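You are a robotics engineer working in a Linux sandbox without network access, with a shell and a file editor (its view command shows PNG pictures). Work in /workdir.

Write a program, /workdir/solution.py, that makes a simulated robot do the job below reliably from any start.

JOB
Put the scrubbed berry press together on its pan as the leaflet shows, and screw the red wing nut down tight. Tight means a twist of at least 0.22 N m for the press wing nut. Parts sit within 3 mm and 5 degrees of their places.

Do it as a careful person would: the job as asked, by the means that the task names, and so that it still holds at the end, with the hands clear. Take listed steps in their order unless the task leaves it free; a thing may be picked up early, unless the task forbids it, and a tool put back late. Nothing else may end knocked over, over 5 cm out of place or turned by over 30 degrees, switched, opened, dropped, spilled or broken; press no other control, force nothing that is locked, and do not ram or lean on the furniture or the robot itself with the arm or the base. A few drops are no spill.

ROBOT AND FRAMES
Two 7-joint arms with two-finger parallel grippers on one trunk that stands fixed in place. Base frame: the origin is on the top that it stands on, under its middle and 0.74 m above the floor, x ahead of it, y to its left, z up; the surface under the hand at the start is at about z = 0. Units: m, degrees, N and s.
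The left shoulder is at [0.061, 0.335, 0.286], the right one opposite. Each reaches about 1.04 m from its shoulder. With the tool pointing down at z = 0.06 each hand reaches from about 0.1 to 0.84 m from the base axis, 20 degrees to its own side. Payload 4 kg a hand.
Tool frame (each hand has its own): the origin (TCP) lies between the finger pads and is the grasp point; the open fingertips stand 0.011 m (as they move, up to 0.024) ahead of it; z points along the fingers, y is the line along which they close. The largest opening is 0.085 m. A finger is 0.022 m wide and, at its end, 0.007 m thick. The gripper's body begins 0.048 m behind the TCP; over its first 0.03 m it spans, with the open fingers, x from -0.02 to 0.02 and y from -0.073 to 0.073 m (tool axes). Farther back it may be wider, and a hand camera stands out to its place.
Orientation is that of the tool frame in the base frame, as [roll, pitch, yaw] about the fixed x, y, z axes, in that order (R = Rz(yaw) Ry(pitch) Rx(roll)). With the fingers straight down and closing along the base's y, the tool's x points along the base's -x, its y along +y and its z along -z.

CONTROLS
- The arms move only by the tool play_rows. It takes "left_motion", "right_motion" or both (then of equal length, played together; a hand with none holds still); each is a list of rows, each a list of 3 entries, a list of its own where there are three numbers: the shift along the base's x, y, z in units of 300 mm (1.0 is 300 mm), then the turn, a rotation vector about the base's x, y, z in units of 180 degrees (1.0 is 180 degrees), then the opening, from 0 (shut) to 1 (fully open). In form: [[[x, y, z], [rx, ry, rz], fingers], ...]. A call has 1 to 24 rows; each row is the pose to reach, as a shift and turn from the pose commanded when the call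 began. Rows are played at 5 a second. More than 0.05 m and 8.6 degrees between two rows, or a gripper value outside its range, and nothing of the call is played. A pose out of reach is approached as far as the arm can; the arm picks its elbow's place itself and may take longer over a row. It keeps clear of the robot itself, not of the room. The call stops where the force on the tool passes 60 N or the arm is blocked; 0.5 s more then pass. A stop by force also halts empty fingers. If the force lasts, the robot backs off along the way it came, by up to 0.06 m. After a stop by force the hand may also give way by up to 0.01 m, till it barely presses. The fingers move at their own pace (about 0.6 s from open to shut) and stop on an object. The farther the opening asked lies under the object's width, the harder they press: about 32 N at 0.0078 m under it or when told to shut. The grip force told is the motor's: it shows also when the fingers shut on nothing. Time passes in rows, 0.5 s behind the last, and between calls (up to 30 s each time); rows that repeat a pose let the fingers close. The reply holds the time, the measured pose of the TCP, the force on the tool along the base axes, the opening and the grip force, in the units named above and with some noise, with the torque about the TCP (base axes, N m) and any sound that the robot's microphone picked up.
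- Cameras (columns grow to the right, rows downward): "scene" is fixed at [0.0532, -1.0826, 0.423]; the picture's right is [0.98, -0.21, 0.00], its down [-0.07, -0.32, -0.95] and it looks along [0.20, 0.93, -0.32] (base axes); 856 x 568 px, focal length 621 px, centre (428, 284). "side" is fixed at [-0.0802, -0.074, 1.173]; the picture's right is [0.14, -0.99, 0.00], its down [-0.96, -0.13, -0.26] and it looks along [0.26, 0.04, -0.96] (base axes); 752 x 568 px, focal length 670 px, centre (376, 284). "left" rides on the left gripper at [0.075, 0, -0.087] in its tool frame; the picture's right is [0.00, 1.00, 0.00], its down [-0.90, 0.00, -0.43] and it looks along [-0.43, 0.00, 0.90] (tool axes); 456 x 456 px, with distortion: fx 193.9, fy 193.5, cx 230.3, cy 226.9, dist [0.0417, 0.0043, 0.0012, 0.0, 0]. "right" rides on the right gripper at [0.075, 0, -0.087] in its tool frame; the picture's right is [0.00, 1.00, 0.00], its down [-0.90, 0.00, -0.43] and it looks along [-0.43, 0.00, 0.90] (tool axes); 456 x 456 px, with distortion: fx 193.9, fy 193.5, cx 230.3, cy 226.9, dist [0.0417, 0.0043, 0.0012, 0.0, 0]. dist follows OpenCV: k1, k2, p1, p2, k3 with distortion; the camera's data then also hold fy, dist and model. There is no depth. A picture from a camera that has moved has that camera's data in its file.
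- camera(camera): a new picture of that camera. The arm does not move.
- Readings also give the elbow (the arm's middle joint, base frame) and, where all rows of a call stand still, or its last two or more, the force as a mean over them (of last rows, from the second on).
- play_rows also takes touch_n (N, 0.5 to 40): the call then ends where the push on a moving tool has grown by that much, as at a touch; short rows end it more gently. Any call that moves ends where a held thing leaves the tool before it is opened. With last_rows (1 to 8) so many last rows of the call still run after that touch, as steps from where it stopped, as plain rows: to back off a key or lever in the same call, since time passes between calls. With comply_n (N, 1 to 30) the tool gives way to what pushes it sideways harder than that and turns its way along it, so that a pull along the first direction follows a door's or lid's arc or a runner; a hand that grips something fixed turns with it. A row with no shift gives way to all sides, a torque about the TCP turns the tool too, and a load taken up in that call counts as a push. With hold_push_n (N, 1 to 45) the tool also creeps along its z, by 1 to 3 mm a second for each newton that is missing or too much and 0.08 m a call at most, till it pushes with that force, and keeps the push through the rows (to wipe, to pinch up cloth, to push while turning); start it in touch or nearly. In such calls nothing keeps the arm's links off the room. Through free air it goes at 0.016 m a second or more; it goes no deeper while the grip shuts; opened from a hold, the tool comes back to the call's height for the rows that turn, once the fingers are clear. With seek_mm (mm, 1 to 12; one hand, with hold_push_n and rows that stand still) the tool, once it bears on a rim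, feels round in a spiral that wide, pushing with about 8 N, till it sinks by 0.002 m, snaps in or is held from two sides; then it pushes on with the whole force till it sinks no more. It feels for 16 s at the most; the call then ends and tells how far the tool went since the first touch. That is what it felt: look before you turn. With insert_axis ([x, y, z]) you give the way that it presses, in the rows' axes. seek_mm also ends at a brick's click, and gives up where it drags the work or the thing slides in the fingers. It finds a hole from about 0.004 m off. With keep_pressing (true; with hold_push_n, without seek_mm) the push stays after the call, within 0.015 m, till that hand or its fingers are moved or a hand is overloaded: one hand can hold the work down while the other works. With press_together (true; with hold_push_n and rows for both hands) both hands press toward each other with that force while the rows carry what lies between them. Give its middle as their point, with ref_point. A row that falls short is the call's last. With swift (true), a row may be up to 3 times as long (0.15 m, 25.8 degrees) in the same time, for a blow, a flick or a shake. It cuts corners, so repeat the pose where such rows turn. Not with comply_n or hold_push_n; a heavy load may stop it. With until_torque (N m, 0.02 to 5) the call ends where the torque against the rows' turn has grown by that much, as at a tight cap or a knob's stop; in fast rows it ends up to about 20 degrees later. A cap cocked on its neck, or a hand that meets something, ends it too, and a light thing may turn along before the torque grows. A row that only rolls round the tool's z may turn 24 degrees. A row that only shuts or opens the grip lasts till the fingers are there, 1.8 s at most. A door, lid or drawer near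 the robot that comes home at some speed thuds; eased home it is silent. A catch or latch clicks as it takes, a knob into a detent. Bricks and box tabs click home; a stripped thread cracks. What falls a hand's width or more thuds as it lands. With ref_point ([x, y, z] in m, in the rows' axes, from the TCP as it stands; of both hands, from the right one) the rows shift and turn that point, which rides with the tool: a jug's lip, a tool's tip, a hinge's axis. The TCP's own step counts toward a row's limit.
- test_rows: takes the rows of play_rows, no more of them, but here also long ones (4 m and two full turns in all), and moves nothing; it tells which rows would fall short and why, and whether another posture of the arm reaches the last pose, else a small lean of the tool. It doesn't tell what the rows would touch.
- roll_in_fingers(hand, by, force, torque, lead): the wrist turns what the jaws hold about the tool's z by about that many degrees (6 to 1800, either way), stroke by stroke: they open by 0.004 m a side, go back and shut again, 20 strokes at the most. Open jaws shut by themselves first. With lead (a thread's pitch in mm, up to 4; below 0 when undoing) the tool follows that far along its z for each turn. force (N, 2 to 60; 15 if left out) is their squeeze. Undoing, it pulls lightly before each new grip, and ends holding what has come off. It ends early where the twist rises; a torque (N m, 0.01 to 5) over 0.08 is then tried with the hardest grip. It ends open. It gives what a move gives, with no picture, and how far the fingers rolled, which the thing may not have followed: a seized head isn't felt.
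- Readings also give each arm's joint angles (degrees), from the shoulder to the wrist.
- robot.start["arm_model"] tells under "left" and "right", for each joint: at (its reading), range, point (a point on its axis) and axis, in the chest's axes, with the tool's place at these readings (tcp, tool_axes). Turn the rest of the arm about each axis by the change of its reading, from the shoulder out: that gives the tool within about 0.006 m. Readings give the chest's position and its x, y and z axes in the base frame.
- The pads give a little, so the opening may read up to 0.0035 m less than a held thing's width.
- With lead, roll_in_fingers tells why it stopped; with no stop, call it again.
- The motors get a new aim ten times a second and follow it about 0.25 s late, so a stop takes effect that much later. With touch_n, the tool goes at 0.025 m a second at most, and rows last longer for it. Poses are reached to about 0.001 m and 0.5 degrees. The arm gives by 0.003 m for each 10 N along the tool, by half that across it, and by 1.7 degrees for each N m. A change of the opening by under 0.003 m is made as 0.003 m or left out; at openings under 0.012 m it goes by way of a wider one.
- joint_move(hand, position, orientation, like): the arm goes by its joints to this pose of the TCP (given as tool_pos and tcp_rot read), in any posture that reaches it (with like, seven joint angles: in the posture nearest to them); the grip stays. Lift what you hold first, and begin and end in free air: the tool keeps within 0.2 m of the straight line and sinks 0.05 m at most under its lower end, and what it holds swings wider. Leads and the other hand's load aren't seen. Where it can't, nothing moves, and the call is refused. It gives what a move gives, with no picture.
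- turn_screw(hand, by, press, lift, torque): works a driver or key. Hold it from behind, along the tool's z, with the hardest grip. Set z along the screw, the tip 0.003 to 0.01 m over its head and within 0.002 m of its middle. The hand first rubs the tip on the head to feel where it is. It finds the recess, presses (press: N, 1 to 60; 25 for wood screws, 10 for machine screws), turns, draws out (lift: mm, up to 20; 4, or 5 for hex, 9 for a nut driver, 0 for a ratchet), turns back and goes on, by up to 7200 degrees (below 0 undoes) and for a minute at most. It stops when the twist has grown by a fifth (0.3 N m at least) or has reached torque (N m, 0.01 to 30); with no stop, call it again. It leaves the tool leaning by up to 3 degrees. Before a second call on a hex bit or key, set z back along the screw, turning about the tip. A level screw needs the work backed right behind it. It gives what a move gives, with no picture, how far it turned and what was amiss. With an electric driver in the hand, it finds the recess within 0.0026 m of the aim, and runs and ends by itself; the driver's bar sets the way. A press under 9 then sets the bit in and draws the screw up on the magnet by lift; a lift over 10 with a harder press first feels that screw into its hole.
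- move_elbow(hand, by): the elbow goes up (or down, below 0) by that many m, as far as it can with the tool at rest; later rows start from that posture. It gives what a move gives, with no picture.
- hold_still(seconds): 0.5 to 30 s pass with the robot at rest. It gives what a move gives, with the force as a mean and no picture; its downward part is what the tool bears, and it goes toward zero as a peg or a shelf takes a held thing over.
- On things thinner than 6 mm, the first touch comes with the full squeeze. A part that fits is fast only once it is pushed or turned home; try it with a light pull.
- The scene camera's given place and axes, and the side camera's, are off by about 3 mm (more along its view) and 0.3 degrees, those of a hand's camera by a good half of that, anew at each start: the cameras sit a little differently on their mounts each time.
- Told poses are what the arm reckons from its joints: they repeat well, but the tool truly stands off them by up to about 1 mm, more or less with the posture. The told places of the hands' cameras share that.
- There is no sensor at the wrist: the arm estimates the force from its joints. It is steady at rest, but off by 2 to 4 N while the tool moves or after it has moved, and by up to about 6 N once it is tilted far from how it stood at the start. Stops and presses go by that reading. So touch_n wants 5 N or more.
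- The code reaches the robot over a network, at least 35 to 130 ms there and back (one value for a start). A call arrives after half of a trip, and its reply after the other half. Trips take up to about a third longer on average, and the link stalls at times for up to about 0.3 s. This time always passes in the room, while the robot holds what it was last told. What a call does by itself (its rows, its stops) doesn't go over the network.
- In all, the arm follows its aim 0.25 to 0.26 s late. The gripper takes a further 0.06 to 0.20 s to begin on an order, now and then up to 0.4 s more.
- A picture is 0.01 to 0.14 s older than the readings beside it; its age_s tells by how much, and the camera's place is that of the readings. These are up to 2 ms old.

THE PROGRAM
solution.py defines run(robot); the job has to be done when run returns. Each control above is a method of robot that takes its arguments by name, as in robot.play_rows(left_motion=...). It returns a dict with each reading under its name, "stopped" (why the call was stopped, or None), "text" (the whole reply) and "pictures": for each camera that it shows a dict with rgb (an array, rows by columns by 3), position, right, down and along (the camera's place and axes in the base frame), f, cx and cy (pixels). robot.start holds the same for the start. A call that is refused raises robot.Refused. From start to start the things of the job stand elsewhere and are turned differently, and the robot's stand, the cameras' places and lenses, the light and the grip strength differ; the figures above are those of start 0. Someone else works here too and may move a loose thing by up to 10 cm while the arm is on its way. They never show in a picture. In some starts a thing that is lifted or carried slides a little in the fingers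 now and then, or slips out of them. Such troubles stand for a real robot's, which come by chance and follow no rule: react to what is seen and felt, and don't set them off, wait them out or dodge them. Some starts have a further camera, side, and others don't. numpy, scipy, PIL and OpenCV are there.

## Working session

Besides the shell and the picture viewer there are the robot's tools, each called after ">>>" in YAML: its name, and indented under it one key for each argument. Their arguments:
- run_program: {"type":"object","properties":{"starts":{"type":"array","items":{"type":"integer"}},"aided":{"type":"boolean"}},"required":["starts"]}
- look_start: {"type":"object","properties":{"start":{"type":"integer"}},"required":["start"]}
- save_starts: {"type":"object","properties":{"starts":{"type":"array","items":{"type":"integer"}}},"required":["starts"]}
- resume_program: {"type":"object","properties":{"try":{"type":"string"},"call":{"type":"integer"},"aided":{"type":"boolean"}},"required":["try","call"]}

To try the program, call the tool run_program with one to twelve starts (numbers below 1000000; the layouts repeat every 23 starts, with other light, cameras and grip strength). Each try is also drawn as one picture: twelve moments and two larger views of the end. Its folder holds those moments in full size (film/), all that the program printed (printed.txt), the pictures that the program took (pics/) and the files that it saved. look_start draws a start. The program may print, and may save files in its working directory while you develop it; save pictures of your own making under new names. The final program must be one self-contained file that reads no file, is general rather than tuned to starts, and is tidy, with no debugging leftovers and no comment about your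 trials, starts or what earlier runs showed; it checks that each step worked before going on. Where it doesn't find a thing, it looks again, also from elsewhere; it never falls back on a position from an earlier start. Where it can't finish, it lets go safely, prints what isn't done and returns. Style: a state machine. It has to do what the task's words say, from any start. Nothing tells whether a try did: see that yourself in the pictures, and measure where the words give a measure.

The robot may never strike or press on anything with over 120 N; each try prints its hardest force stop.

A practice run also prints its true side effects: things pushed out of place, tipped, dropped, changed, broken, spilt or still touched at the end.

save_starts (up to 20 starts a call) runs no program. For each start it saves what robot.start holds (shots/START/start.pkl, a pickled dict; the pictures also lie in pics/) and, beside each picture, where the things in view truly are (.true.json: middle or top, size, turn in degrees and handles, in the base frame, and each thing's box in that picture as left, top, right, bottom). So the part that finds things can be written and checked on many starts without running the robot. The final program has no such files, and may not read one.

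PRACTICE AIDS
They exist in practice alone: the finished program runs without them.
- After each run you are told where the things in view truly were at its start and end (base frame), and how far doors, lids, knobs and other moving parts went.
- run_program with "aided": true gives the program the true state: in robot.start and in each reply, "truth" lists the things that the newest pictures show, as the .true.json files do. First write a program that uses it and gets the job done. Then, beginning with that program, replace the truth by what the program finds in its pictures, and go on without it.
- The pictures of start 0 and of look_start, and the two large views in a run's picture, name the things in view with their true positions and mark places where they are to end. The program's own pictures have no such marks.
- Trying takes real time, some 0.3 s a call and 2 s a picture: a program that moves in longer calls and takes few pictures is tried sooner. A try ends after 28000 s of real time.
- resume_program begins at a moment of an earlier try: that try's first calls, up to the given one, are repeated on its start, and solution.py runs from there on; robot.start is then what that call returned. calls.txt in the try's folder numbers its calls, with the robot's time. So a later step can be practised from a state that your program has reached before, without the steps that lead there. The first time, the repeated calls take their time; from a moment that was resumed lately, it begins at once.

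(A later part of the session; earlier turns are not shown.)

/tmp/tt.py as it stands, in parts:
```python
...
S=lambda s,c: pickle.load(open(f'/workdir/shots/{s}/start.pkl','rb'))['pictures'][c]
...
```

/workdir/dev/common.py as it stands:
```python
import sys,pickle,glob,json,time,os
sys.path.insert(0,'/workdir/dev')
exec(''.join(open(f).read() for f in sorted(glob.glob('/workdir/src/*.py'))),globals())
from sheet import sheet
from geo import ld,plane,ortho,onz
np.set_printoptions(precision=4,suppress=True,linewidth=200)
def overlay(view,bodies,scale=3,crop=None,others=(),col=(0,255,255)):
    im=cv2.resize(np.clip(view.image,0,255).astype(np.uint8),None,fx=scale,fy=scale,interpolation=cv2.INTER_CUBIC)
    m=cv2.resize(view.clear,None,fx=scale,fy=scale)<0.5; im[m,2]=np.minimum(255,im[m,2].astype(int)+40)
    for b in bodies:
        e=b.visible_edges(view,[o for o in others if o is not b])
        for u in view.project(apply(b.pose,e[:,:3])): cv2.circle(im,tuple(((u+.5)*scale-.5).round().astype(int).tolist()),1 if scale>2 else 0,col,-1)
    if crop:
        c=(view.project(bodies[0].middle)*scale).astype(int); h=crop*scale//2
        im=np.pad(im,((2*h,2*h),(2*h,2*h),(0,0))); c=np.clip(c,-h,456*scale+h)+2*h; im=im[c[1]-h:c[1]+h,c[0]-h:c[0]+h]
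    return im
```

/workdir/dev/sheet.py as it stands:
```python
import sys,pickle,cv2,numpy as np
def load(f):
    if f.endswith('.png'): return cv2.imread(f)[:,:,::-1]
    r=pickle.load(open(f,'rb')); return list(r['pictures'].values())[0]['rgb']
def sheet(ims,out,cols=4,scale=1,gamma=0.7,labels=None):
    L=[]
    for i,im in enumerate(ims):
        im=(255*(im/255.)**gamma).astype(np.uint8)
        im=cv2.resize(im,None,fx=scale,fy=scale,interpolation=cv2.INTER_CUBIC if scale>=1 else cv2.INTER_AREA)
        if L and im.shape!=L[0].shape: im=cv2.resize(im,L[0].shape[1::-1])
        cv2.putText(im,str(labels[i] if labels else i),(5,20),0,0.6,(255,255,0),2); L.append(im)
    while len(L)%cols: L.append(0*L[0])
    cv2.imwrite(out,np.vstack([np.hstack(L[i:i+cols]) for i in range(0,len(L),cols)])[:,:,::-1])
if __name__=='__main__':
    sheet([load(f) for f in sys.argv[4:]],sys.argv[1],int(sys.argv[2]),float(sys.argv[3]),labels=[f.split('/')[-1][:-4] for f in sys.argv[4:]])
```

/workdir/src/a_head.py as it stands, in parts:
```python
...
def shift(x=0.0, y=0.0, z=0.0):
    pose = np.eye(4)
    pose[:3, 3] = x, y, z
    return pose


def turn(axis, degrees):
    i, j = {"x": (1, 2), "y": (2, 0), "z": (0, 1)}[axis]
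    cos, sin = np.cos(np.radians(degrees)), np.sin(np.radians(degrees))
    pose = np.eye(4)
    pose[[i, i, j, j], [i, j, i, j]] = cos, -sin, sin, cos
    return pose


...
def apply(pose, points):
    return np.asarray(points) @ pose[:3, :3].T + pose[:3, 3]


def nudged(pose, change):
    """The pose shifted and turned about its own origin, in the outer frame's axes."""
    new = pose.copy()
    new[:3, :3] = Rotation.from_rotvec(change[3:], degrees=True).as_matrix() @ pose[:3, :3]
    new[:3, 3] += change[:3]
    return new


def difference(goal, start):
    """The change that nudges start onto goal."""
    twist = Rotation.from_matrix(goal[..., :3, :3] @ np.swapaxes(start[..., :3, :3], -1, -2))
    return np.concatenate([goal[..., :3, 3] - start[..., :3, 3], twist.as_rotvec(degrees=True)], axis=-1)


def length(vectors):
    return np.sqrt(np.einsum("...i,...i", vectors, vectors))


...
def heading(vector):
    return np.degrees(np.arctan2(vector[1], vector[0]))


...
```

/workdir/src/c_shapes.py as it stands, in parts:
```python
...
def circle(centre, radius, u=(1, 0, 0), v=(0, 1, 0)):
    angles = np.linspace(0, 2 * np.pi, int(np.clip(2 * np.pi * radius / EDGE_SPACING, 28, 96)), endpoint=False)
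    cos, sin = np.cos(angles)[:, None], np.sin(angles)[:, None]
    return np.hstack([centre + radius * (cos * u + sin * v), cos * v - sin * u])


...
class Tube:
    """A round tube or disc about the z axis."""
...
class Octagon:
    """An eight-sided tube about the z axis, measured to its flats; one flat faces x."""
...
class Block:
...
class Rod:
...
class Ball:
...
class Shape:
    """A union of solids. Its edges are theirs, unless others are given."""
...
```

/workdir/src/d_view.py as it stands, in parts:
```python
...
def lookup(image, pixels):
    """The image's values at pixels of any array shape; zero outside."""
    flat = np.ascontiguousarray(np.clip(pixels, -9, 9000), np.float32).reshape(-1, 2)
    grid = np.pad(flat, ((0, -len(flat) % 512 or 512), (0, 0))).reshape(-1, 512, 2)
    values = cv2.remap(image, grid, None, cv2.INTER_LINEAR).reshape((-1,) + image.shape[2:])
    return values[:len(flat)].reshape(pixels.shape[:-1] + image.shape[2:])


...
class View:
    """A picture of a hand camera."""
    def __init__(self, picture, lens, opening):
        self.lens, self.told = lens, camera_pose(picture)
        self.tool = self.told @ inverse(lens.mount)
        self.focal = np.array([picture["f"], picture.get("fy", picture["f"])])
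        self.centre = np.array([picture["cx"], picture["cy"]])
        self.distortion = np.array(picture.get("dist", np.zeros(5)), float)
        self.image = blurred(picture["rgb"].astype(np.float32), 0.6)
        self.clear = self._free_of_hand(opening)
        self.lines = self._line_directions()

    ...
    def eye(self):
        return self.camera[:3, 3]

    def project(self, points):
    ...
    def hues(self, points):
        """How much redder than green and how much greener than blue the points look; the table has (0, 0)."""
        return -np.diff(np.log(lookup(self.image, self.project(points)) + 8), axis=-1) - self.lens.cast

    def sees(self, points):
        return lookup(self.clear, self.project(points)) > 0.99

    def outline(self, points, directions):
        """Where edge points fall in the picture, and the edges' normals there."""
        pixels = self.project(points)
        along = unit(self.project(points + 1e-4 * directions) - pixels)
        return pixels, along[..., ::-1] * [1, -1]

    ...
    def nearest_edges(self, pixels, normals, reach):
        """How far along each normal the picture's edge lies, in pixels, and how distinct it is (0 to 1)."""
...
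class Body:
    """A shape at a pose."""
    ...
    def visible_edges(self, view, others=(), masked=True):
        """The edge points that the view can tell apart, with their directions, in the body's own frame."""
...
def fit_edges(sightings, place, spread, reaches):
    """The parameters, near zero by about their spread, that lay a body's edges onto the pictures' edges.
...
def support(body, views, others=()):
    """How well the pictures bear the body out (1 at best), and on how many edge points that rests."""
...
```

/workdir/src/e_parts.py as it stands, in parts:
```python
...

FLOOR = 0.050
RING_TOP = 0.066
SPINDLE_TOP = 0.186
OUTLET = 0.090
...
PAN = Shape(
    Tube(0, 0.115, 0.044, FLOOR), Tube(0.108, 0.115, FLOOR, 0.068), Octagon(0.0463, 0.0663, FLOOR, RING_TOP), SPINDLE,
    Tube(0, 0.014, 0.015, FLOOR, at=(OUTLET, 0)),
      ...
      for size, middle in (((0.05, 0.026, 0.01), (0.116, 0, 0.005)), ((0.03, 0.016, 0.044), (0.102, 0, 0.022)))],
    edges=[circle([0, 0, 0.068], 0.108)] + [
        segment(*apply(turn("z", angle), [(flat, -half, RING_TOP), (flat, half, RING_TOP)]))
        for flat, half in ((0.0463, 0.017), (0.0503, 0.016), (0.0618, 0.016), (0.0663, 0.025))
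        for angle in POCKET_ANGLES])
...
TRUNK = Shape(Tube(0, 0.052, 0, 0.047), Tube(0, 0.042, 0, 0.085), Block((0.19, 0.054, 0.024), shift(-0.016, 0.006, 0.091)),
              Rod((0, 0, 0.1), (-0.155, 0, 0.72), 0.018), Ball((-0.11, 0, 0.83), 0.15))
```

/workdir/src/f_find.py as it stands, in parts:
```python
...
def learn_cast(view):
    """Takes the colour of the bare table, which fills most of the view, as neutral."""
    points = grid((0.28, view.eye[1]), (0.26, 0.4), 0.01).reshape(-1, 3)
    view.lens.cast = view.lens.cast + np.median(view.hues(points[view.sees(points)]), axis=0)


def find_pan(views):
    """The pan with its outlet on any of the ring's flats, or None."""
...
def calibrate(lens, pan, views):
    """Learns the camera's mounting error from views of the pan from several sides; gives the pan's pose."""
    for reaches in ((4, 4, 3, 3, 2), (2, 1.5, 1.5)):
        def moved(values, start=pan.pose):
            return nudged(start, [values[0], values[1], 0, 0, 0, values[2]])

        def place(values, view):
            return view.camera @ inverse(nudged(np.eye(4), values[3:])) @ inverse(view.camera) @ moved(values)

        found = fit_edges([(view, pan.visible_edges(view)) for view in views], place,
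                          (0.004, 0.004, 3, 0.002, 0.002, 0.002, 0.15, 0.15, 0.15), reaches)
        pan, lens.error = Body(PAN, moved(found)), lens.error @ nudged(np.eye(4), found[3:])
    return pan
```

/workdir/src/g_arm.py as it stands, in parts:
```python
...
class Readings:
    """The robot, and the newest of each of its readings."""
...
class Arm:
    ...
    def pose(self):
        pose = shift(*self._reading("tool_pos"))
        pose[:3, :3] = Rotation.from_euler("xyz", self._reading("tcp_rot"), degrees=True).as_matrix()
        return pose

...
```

```bash
cd /workdir; cat >> dev/common.py <<'E'
def records(run):
    out=[]
    with open(f'{run}/log.pkl','rb') as f:
        while True:
            try: out.append(pickle.load(f))
            except (EOFError,pickle.UnpicklingError): return out
def survey_data(run):
    """calibrated views of a survey run (x2)"""
    R=records(run); st=R[0][2]
    class Rb: start=st
    rd=Readings(Rb); arms={h:Arm(rd,h) for h in('left','right')}
    fv=[a.first_view for a in arms.values()]
    for v in fv: learn_cast(v)
    pan=find_pan(fv); V={h:[] for h in arms}
    for n,kw,r in R[1:]:
        if n=='camera': V[kw['camera']].append(View(r['pictures'][kw['camera']],arms[kw['camera']].lens,0.085))
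    P=[calibrate(arms[h].lens,pan,V[h][:4]) for h in arms]
    s=int(run.split('start')[-1])
    tr=json.load(open(f'/workdir/shots/{s%23}/pics/000_left.true.json'))['things']
    return arms,P,V,tr
SURVEYS=sorted(glob.glob('/workdir/runs/009_*')+glob.glob('/workdir/runs/010_*'),key=lambda r:int(r.split('start')[-1]))
E
python3 - <<'E'
import sys; sys.path.insert(0,'dev')
from common import *
for run in SURVEYS:
    t=time.time(); arms,P,V,tr=survey_data(run)
    print(run[-8:],[ (np.round(p.pose[:2,3]*1000,1),round(heading(p.pose[:3,0]),2)) for p in P],[np.round(difference(a.lens.error,np.eye(4))*[1e3,1e3,1e3,1,1,1],2) for a in arms.values()],round(time.time()-t,1))
    if run.endswith('start4'): sheet([v.image for v in V['right']+V['left']],'v/a.png',4,1,gamma=.8)
E
```

```text
9_start0 [(array([ 316.3, -125. ]), np.float64(179.89)), (array([ 315.4, -124.6]), np.float64(179.93))] [array([-1.17, -3.4 ,  3.51, -0.39,  0.04,  0.02]), array([ 1.51, -3.18,  1.3 , -0.59,  0.05,  0.06])] 0.9
0_start2 [(array([314.7, 175. ]), np.float64(179.98)), (array([315.9, 175.4]), np.float64(-179.8))] [array([-0.56, -3.08,  0.93, -0.6 ,  0.05, -0.16]), array([-1.01, -4.2 ,  1.21, -0.79,  0.23, -0.06])] 0.8
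0_start3 [(array([316.1, -75.7]), np.float64(-179.9)), (array([315.6, -74.6]), np.float64(179.85))] [array([-2.58, -4.78,  1.93, -0.46,  0.2 , -0.02]), array([ 0.63, -2.76,  1.58, -0.48, -0.09, -0.09])] 0.8
0_start4 [(array([315.4, 175.3]), np.float64(-179.52)), (array([315.3, 176.3]), np.float64(-179.92))] [array([ 0.01, -3.83,  0.08, -0.68,  0.19, -0.19]), array([ 0.64, -1.82,  2.67, -0.47,  0.13,  0.  ])] 0.8
0_start5 [(array([315.2,  74.2]), np.float64(179.81)), (array([314.9,  73.9]), np.float64(179.67))] [array([ 1.47, -3.23,  0.73, -0.31,  0.02,  0.1 ]), array([ 1.61, -2.04,  1.36, -0.5 , -0.15,  0.07])] 0.8
0_start6 [(array([314.8,  74.5]), np.float64(180.0)), (array([315.7,  74. ]), np.float64(179.88))] [array([-0.74, -2.41,  2.28, -0.29,  0.08,  0.04]), array([-1.38, -1.54,  0.75, -0.61,  0.15,  0.05])] 0.8
0_start8 [(array([316. , -24.9]), np.float64(179.97)), (array([315.7, -25.5]), np.float64(-179.87))] [array([ 1.9 , -2.72,  0.27, -0.5 , -0.15, -0.08]), array([-0.82, -4.2 , -0.78, -0.47,  0.47,  0.  ])] 0.8
_start10 [(array([314.2, -74.5]), np.float64(179.79)), (array([313.5, -75. ]), np.float64(179.82))] [array([ 2.22, -3.  , -0.11, -0.64, -0.06,  0.09]), array([-2.08, -3.07,  1.69, -0.61,  0.02,  0.08])] 0.8
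_start11 [(array([ 266.5, -125.8]), np.float64(179.93)), (array([ 264.8, -124.2]), np.float64(179.57))] [array([ 0.11, -1.75,  2.69, -0.43,  0.28, -0.02]), array([ 0.54, -2.11,  2.39, -0.58, -0.26,  0.03])] 0.8
_start13 [(array([316. ,  75.3]), np.float64(179.8)), (array([315.7,  76.1]), np.float64(-179.91))] [array([-0.21, -4.52,  2.13, -0.74,  0.13,  0.15]), array([-0.6 , -2.9 ,  3.9 , -0.4 ,  0.1 ,  0.06])] 0.8
_start17 [(array([314.5, 174.3]), np.float64(-179.97)), (array([315.1, 173.6]), np.float64(179.95))] [array([ 2.33, -0.13,  3.19, -0.39, -0.1 , -0.04]), array([ 0.19, -3.41,  3.49, -0.53,  0.04,  0.18])] 0.8
_start18 [(array([315.2, -24.7]), np.float64(179.64)), (array([314.2, -24.8]), np.float64(-179.99))] [array([ 3.19, -0.57,  0.21, -0.51, -0.35,  0.06]), array([ 1.58, -3.87, -1.58, -0.42,  0.02,  0.1 ])] 0.8
_start19 [(array([314.8, 174.1]), np.float64(180.0)), (array([316.1, 173.7]), np.float64(-179.9))] [array([-1.14, -2.56,  2.14, -0.28,  0.1 , -0.11]), array([-0.36, -2.66, -3.5 , -0.43,  0.35,  0.08])] 0.8
_start21 [(array([314.9,  24.8]), np.float64(179.93)), (array([315.2,  25. ]), np.float64(-180.0))] [array([ 1.54, -1.82, -0.2 , -0.16, -0.05,  0.01]), array([ 0.48, -4.37,  3.32, -0.55,  0.06, -0.04])] 0.8
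```

View /workdir/v/a.png

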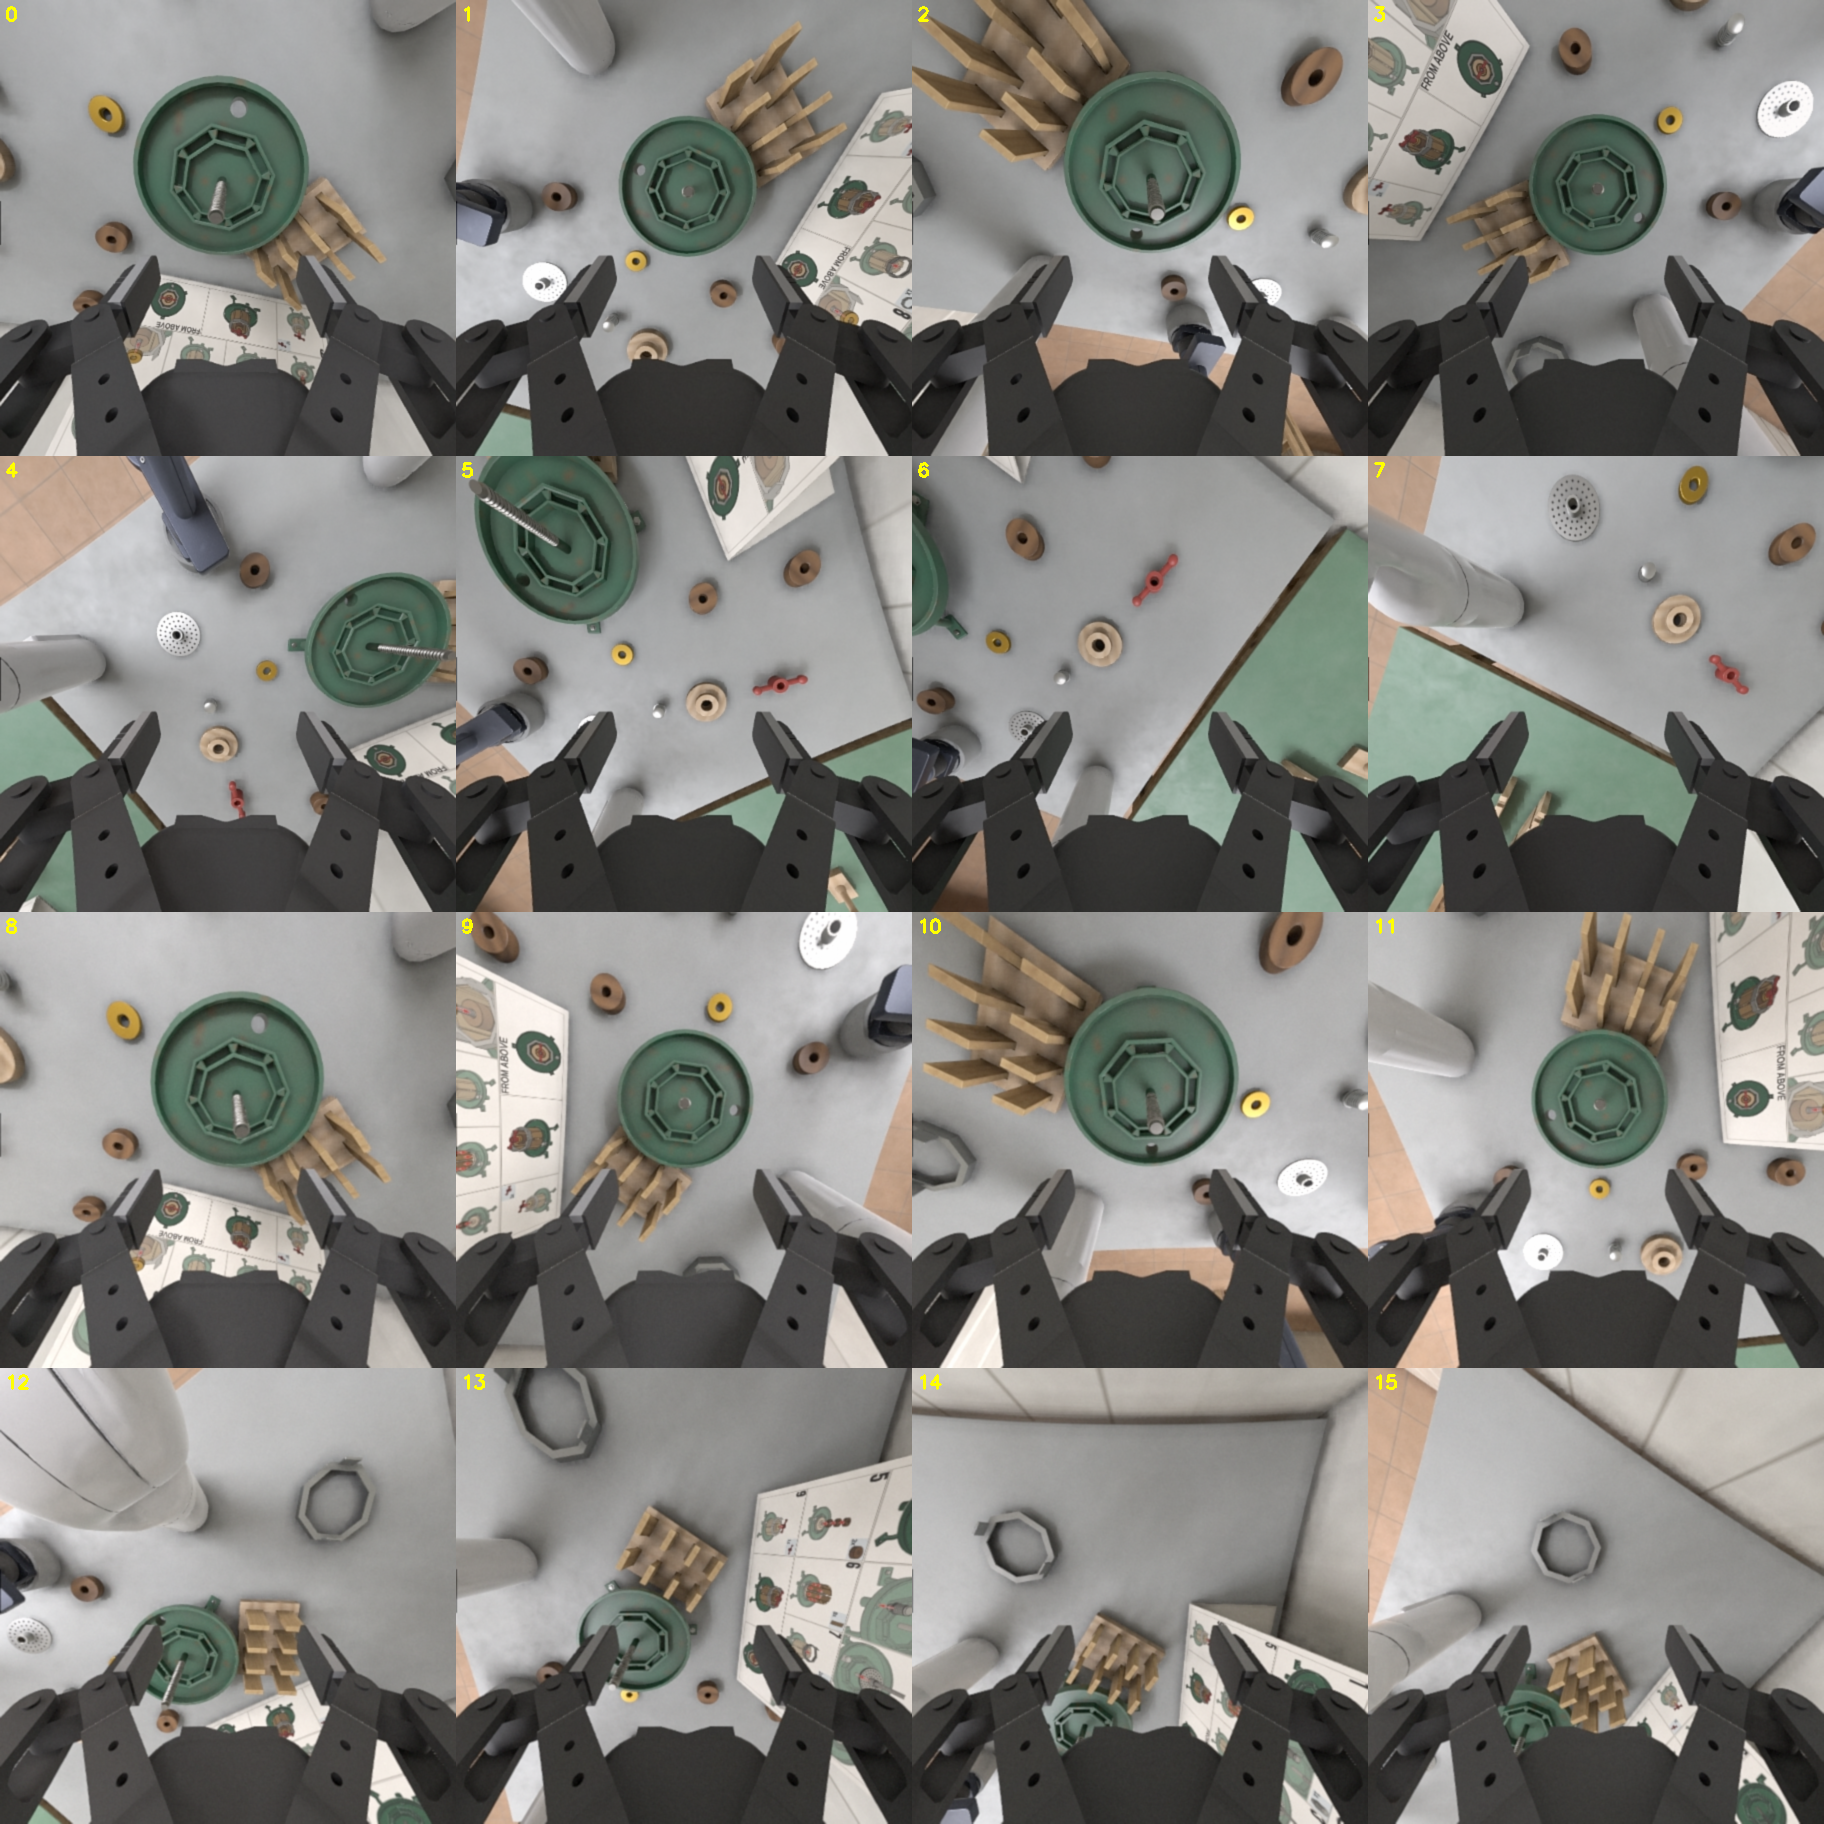

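```bash
cd /workdir; cat > /tmp/pool.py <<'E'
import sys; sys.path.insert(0,'/workdir/dev')
from common import *
import scipy.sparse as sp, scipy.sparse.linalg as sl
D=[survey_data(r) for r in SURVEYS]
flats=np.array([0.0463,0.0503,0.0618,0.0663])
def model(e,g):
    # g: ringz, rimz, rimr, 4 flats
    p=e[:,:3].copy(); r=np.hypot(p[:,0],p[:,1]); rim=r>0.1
    p[rim,2]+=g[1]; p[rim,:2]*=(1+g[2]/r[rim])[:,None]
    n=np.column_stack([e[:,4],-e[:,3]]); a=(n*p[:,:2]).sum(1); k=np.abs(a[:,None]-flats).argmin(1)
    p[~rim,2]+=g[0]; p[~rim,:2]+=(n*g[3+k][:,None])[~rim]
    return p
rows=[];rhs=[];nG=9; col=nG; prior=[0.003]*7+[1.0,1.0]; info=[]
blocks=[]
for arms,P,V,tr in D:
    for h,pan in zip(arms,P):
        c_cam=col; col+=6; prior+=[0.001]*3+[0.1]*3
        c_pan=col; col+=3; prior+=[0.01,0.01,3]
        e0=difference(arms[h].lens.error,np.eye(4)); info.append(c_cam)
        for v in V[h][:4]:
            c_v=col; col+=6; prior+=[0.0002]*3+[0.03]*3
            e=pan.visible_edges(v); px,nr=v.outline(apply(pan.pose,e[:,:3]),e[:,3:]@pan.pose[:3,:3].T)
            off,w=v.nearest_edges(px,nr,1.5)
            def f(x):
                keep=v.lens.error; v.lens.error=nudged(np.eye(4),e0+x[9:15]+x[18:24])
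                o=v.project(apply(nudged(pan.pose,[x[15],x[16],0,0,0,x[17]]),model(e,x[:7])))+x[7:9]; v.lens.error=keep; return o
            J=np.array([((f(1e-5*np.eye(24)[i])-f(np.zeros(24)))*nr).sum(1)/1e-5 for i in range(24)]).T
            y=off+J[:,9:15]@e0
            blocks.append((np.r_[0:9,c_cam:c_cam+6,c_pan:c_pan+3,c_v:c_v+6],J,y,w))
prior=np.array(prior)
for fixpx in (True,False):
    pr=prior.copy()
    if fixpx: pr[7:9]=1e-6
    x=np.zeros(col)
    for it in range(5):
        A=np.diag(1/pr**2);b=np.zeros(col);res=[]
        for idx,J,y,w in blocks:
            r=y-J@x[idx]; ww=w/(1+(r/(0.6 if it else 9))**2)**2/0.6**2; A[np.ix_(idx,idx)]+=(J.T*ww)@J; b[idx]+=(J.T*ww)@y; res.append(r)
        x=np.linalg.solve(A,b)
    res=np.concatenate(res); print('mad',np.median(np.abs(res)))
    print('ringz rimz rimr flats',x[:7]*1000,'px',x[7:9])
    E=np.array([x[c:c+6] for c in info])*[1e3,1e3,1e3,1,1,1]; print(E.mean(0),E.std(0))
    W=np.array([x[b[0][-6:]] for b in blocks])*[1e3,1e3,1e3,1,1,1]; print('views',W.reshape(-1,4,6).mean(0),W.std(0))
E
python3 /tmp/pool.py
```

```text
mad 0.12947837866323997
ringz rimz rimr flats [ 2.6832  2.3591 -0.1927 -0.116  -0.0713 -0.3247 -0.0354] px [-0. -0.]
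[ 0.4102  0.3673 -0.0546 -0.0257  0.0258  0.0042] [0.8902 0.8148 1.6019 0.0626 0.0534 0.0141]
views [[-0.0134 -0.0028 -0.0605 -0.0011  0.0002  0.0005]
 [ 0.0204  0.0135  0.0091 -0.0019  0.0027  0.0002]
 [ 0.002  -0.0123  0.0375  0.0035 -0.0015 -0.0005]
 [ 0.0073  0.0162  0.0117 -0.0028  0.0009  0.0002]] [0.0794 0.0655 0.0793 0.0085 0.0096 0.002 ]
mad 0.12986249721406617
ringz rimz rimr flats [ 2.6157  2.2472 -0.1429 -0.1029 -0.0565 -0.3065 -0.0167] px [-0.28   -0.1661]
[ 0.1305  0.1955 -0.0166 -0.0098  0.0024  0.0015] [0.8902 0.8143 1.6022 0.0626 0.0532 0.0141]
views [[ 0.0008 -0.0005 -0.0544 -0.0013  0.0018  0.0008]
 [-0.0033  0.0059  0.0037 -0.0009 -0.0003 -0.0003]
 [ 0.0213 -0.0077  0.0446  0.0033  0.0004 -0.0001]
 [-0.0136  0.0101  0.0054 -0.002  -0.0017 -0.0003]] [0.0794 0.0648 0.08   0.0084 0.0096 0.002 ]
```

```bash
cd /workdir; python3 - <<'E'
p='src/e_parts.py'; s=open(p).read()
s=s.replace('FLOOR = 0.050','FLOOR = 0.0525').replace('RING_TOP = 0.066','RING_TOP = 0.0686').replace('SPINDLE_TOP = 0.186','SPINDLE_TOP = 0.188')
s=s.replace('FLOOR, 0.068)','FLOOR, 0.0703)').replace('circle([0, 0, 0.068], 0.108)','circle([0, 0, 0.0703], 0.1078)')
s=s.replace('((0.0463, 0.017), (0.0503, 0.016), (0.0618, 0.016), (0.0663, 0.025))','((0.0462, 0.017), (0.0502, 0.016), (0.0615, 0.016), (0.0663, 0.025))')
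s=s.replace('Tube(0, 0.115, 0.044, FLOOR)','Tube(0, 0.115, 0.046, FLOOR)')
s+='''
STRAINER = Shape(Tube(0, 0.0095, 0, 0.012), Tube(0, 0.0145, 0.012, 0.014), Tube(0, 0.0125, 0.014, 0.036))
DRAIN_PLATE = Shape(Tube(0.00775, 0.045, 0, 0.003), Tube(0.00775, 0.0115, 0.003, 0.02))
PRESS_PLATE = Shape(Tube(0.0125, 0.045, 0, 0.016), Tube(0.0125, 0.025, 0.016, 0.03))
SPACER = Shape(Tube(0.00775, 0.027, 0, 0.022))
COLLAR = Shape(Tube(0.00775, 0.022, 0, 0.01))
STAVE = Shape(Block((0.036, 0.01, 0.095), shift(z=0.0475)))
HOOP = Shape(Octagon(0.053, 0.065, 0.015, 0.018), Octagon(0.062, 0.065, 0, 0.015),
             *[Block((0.004, 0.03, 0.026), shift(x, 0, 0.031)) for x in (-0.063, 0.063)])
NUT = Shape(Tube(0.0075, 0.0155, 0, 0.03),
            *[Rod((side * 0.016, 0, 0.021), (side * 0.045, 0, 0.021), 0.0055) for side in (-1, 1)],
            *[Ball((side * 0.05, 0, 0.021), 0.0095) for side in (-1, 1)])
'''
open(p,'w').write(s)
p='src/d_view.py'; s=open(p).read()
s=s.replace('np.array([picture["cx"], picture["cy"]])','np.array([picture["cx"], picture["cy"]]) - 0.25')
open(p,'w').write(s)
p='src/f_find.py'; s=open(p).read()
s=s.replace('(0.004, 0.004, 3, 0.002, 0.002, 0.002, 0.15, 0.15, 0.15)','(0.004, 0.004, 3, 0.002, 0.002, 0.003, 0.05, 0.05, 0.1)')
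open(p,'w').write(s)
E
cat >> dev/common.py <<'E'
SH={'outlet strainer':STRAINER,'drain plate':DRAIN_PLATE,'wooden press plate':PRESS_PLATE,'spacer block':SPACER,'thrust collar':COLLAR,'oak stave':STAVE,'basket hoop':HOOP} if 'STRAINER' in globals() else {}
def true_body(t):
    return Body(SH[t['name']],shift(t['centre'][0],t['centre'][1],t['foot_top_z'][0])@turn('z',t['yaw']))
E
cat > /tmp/col.py <<'E'
import sys; sys.path.insert(0,'/workdir/dev')
from common import *
import matplotlib; matplotlib.use('Agg')
E
python3 /tmp/col.py; cat > /tmp/col.py <<'E'
import sys; sys.path.insert(0,'/workdir/dev')
from common import *
H={};S={};EE=[];PP=[]
top={'outlet strainer':(0.005,0.036),'drain plate':(0.03,0.003),'wooden press plate':(0.019,0.03),'spacer block':(0.018,0.022),'thrust collar':(0.015,0.01),'basket hoop':(0.061,0.018),'oak stave':(0.001,0.09)}
for r in SURVEYS:
    arms,P,V,tr=survey_data(r); views=V['left']+V['right']
    EE+=[difference(a.lens.error,np.eye(4))*[1e3,1e3,1e3,1,1,1] for a in arms.values()]; PP+=[(p.pose[:2,3]*1000-[15,25]+25)%50-25 for p in P]
    B=[true_body(t) for t in tr]; occ=[P[0],Body(TRUNK,np.eye(4))]+[a.base for a in arms.values()]
    for t,b in zip(tr,B):
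        rr,z=top[t['name']]; pts=apply(b.pose,circle(np.array([0,0,z]),rr)[:,:3])
        for v in views:
            if v.sees(pts).all() and length(v.eye-pts[0])<0.5 and pts[0,0]<0.55:
                sc,n=support(b,[v],occ+[o for o in B if o is not b])
                if n>20:
                    H.setdefault(t['name'],[]).append(np.r_[np.median(v.hues(pts),0),np.median(lookup(v.image,v.project(pts)))]); S.setdefault(t['name'],[]).append(sc)
print(np.mean(EE,0),np.std(EE,0),np.mean(PP,0),np.std(PP,0))
for k in H:
    print(k,len(H[k]),'\n',np.percentile(H[k],[2,10,50,90,98],axis=0).T.round(2),'support',np.percentile(S[k],[2,10,50,90]).round(2))
E
python3 /tmp/col.py
```

```text
[ 0.2807  0.1197  0.0994 -0.0071 -0.0017 -0.0004] [1.0913 1.0408 1.6502 0.0462 0.0632 0.0348] [ 0.2784 -0.2403] [0.7008 0.8876]
outlet strainer 120 
 [[ -0.03  -0.01   0.01   0.02   0.03]
 [ -0.07  -0.04   0.01   0.04   0.05]
 [ 94.21  99.96 125.88 214.03 239.3 ]] support [0.21 0.29 0.43 0.58]
drain plate 86 
 [[ -0.05  -0.03   0.01   0.02   0.03]
 [ -0.07  -0.05  -0.01   0.02   0.03]
 [ 79.77  92.76 157.49 242.62 250.14]] support [0.43 0.55 0.79 0.89]
wooden press plate 49 
 [[  0.14   0.15   0.15   0.16   0.17]
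 [  0.14   0.15   0.17   0.19   0.19]
 [118.52 125.54 145.55 176.72 181.66]] support [0.77 0.78 0.82 0.89]
spacer block 269 
 [[  0.18   0.2    0.27   0.29   0.3 ]
 [  0.08   0.12   0.22   0.26   0.28]
 [ 51.05  58.46  76.27  95.3  109.91]] support [0.67 0.74 0.81 0.87]
thrust collar 93 
 [[  0.04   0.11   0.26   0.27   0.28]
 [  0.48   0.73   0.95   1.     1.02]
 [ 49.78  79.37 113.27 182.93 228.81]] support [0.76 0.78 0.85 0.9 ]
oak stave 938 
 [[  0.17   0.18   0.2    0.21   0.22]
 [  0.26   0.27   0.3    0.32   0.33]
 [ 88.83  99.16 118.6  138.24 148.38]] support [0.28 0.4  0.57 0.69]
basket hoop 36 
 [[ -0.    -0.     0.     0.01   0.01]
 [ -0.01  -0.01   0.01   0.02   0.03]
 [ 74.16  79.07  98.9  117.87 129.5 ]] support [0.66 0.68 0.75 0.82]Traceback (most recent call last):
  File "/tmp/col.py", line 3, in <module>
    import matplotlib; matplotlib.use('Agg')
    ^^^^^^^^^^^^^^^^^
ModuleNotFoundError: No module named 'matplotlib'
```

```bash
cd /workdir; cat > /tmp/t.py <<'E'
import sys; sys.path.insert(0,'/workdir/dev')
from common import *
RACK=Shape(Block((0.132,0.184,0.024),shift(z=0.012)))
ims=[];out=[]
for r in SURVEYS:
    arms,P,V,tr=survey_data(r); views=V['left']+V['right']
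    st=[true_body(t) for t in tr if 'stave' in t['name']]
    c=np.mean([b.pose[:3,3] for b in st],0); pose=st[0].pose.copy(); pose[:3,3]=c*[1,1,0]
    vs=sorted([v for v in views if v.sees(c)],key=lambda v:length(v.eye-c))[:6]
    rack=Body(RACK,pose); occ=st+[P[0]]
    sight=[(v,rack.visible_edges(v,occ)) for v in vs]
    def place(x,v): return pose@np.diag([1+x[0]/0.132,1+x[1]/0.184,1+x[2]/0.024,1])
    out.append(fit_edges(sight,place,(0.005,0.005,0.005),(5,4,3,2,2)))
    if r.endswith(('start8','start10','start13')): ims+=[overlay(v,[rack],3,200,occ) for v in vs[:3]]
print(np.array(out)*1000)
sheet(ims,'v/a.png',3,1,gamma=.8)
E
python3 /tmp/t.py
```

```text
[[-4.7209  0.1518 -2.2225]
 [-4.8509 -0.9596 -0.6724]
 [-3.7022 -0.8916 -2.4834]
 [-5.0215 -1.6375 -0.144 ]
 [-3.2105  0.0272 -4.1473]
 [-3.5502  0.2714 -2.997 ]
 [-5.1775  0.6235 -3.679 ]
 [-4.7529 -2.6332 -2.202 ]
 [-3.0806 -1.8661 -3.8058]
 [-4.9973  0.9767 -1.6425]
 [-3.4845  0.68   -3.2514]
 [-4.5922 -0.7282 -2.8419]
 [-2.4188 -0.4319 -4.2166]
 [-4.1326  0.7013 -2.2376]]
```

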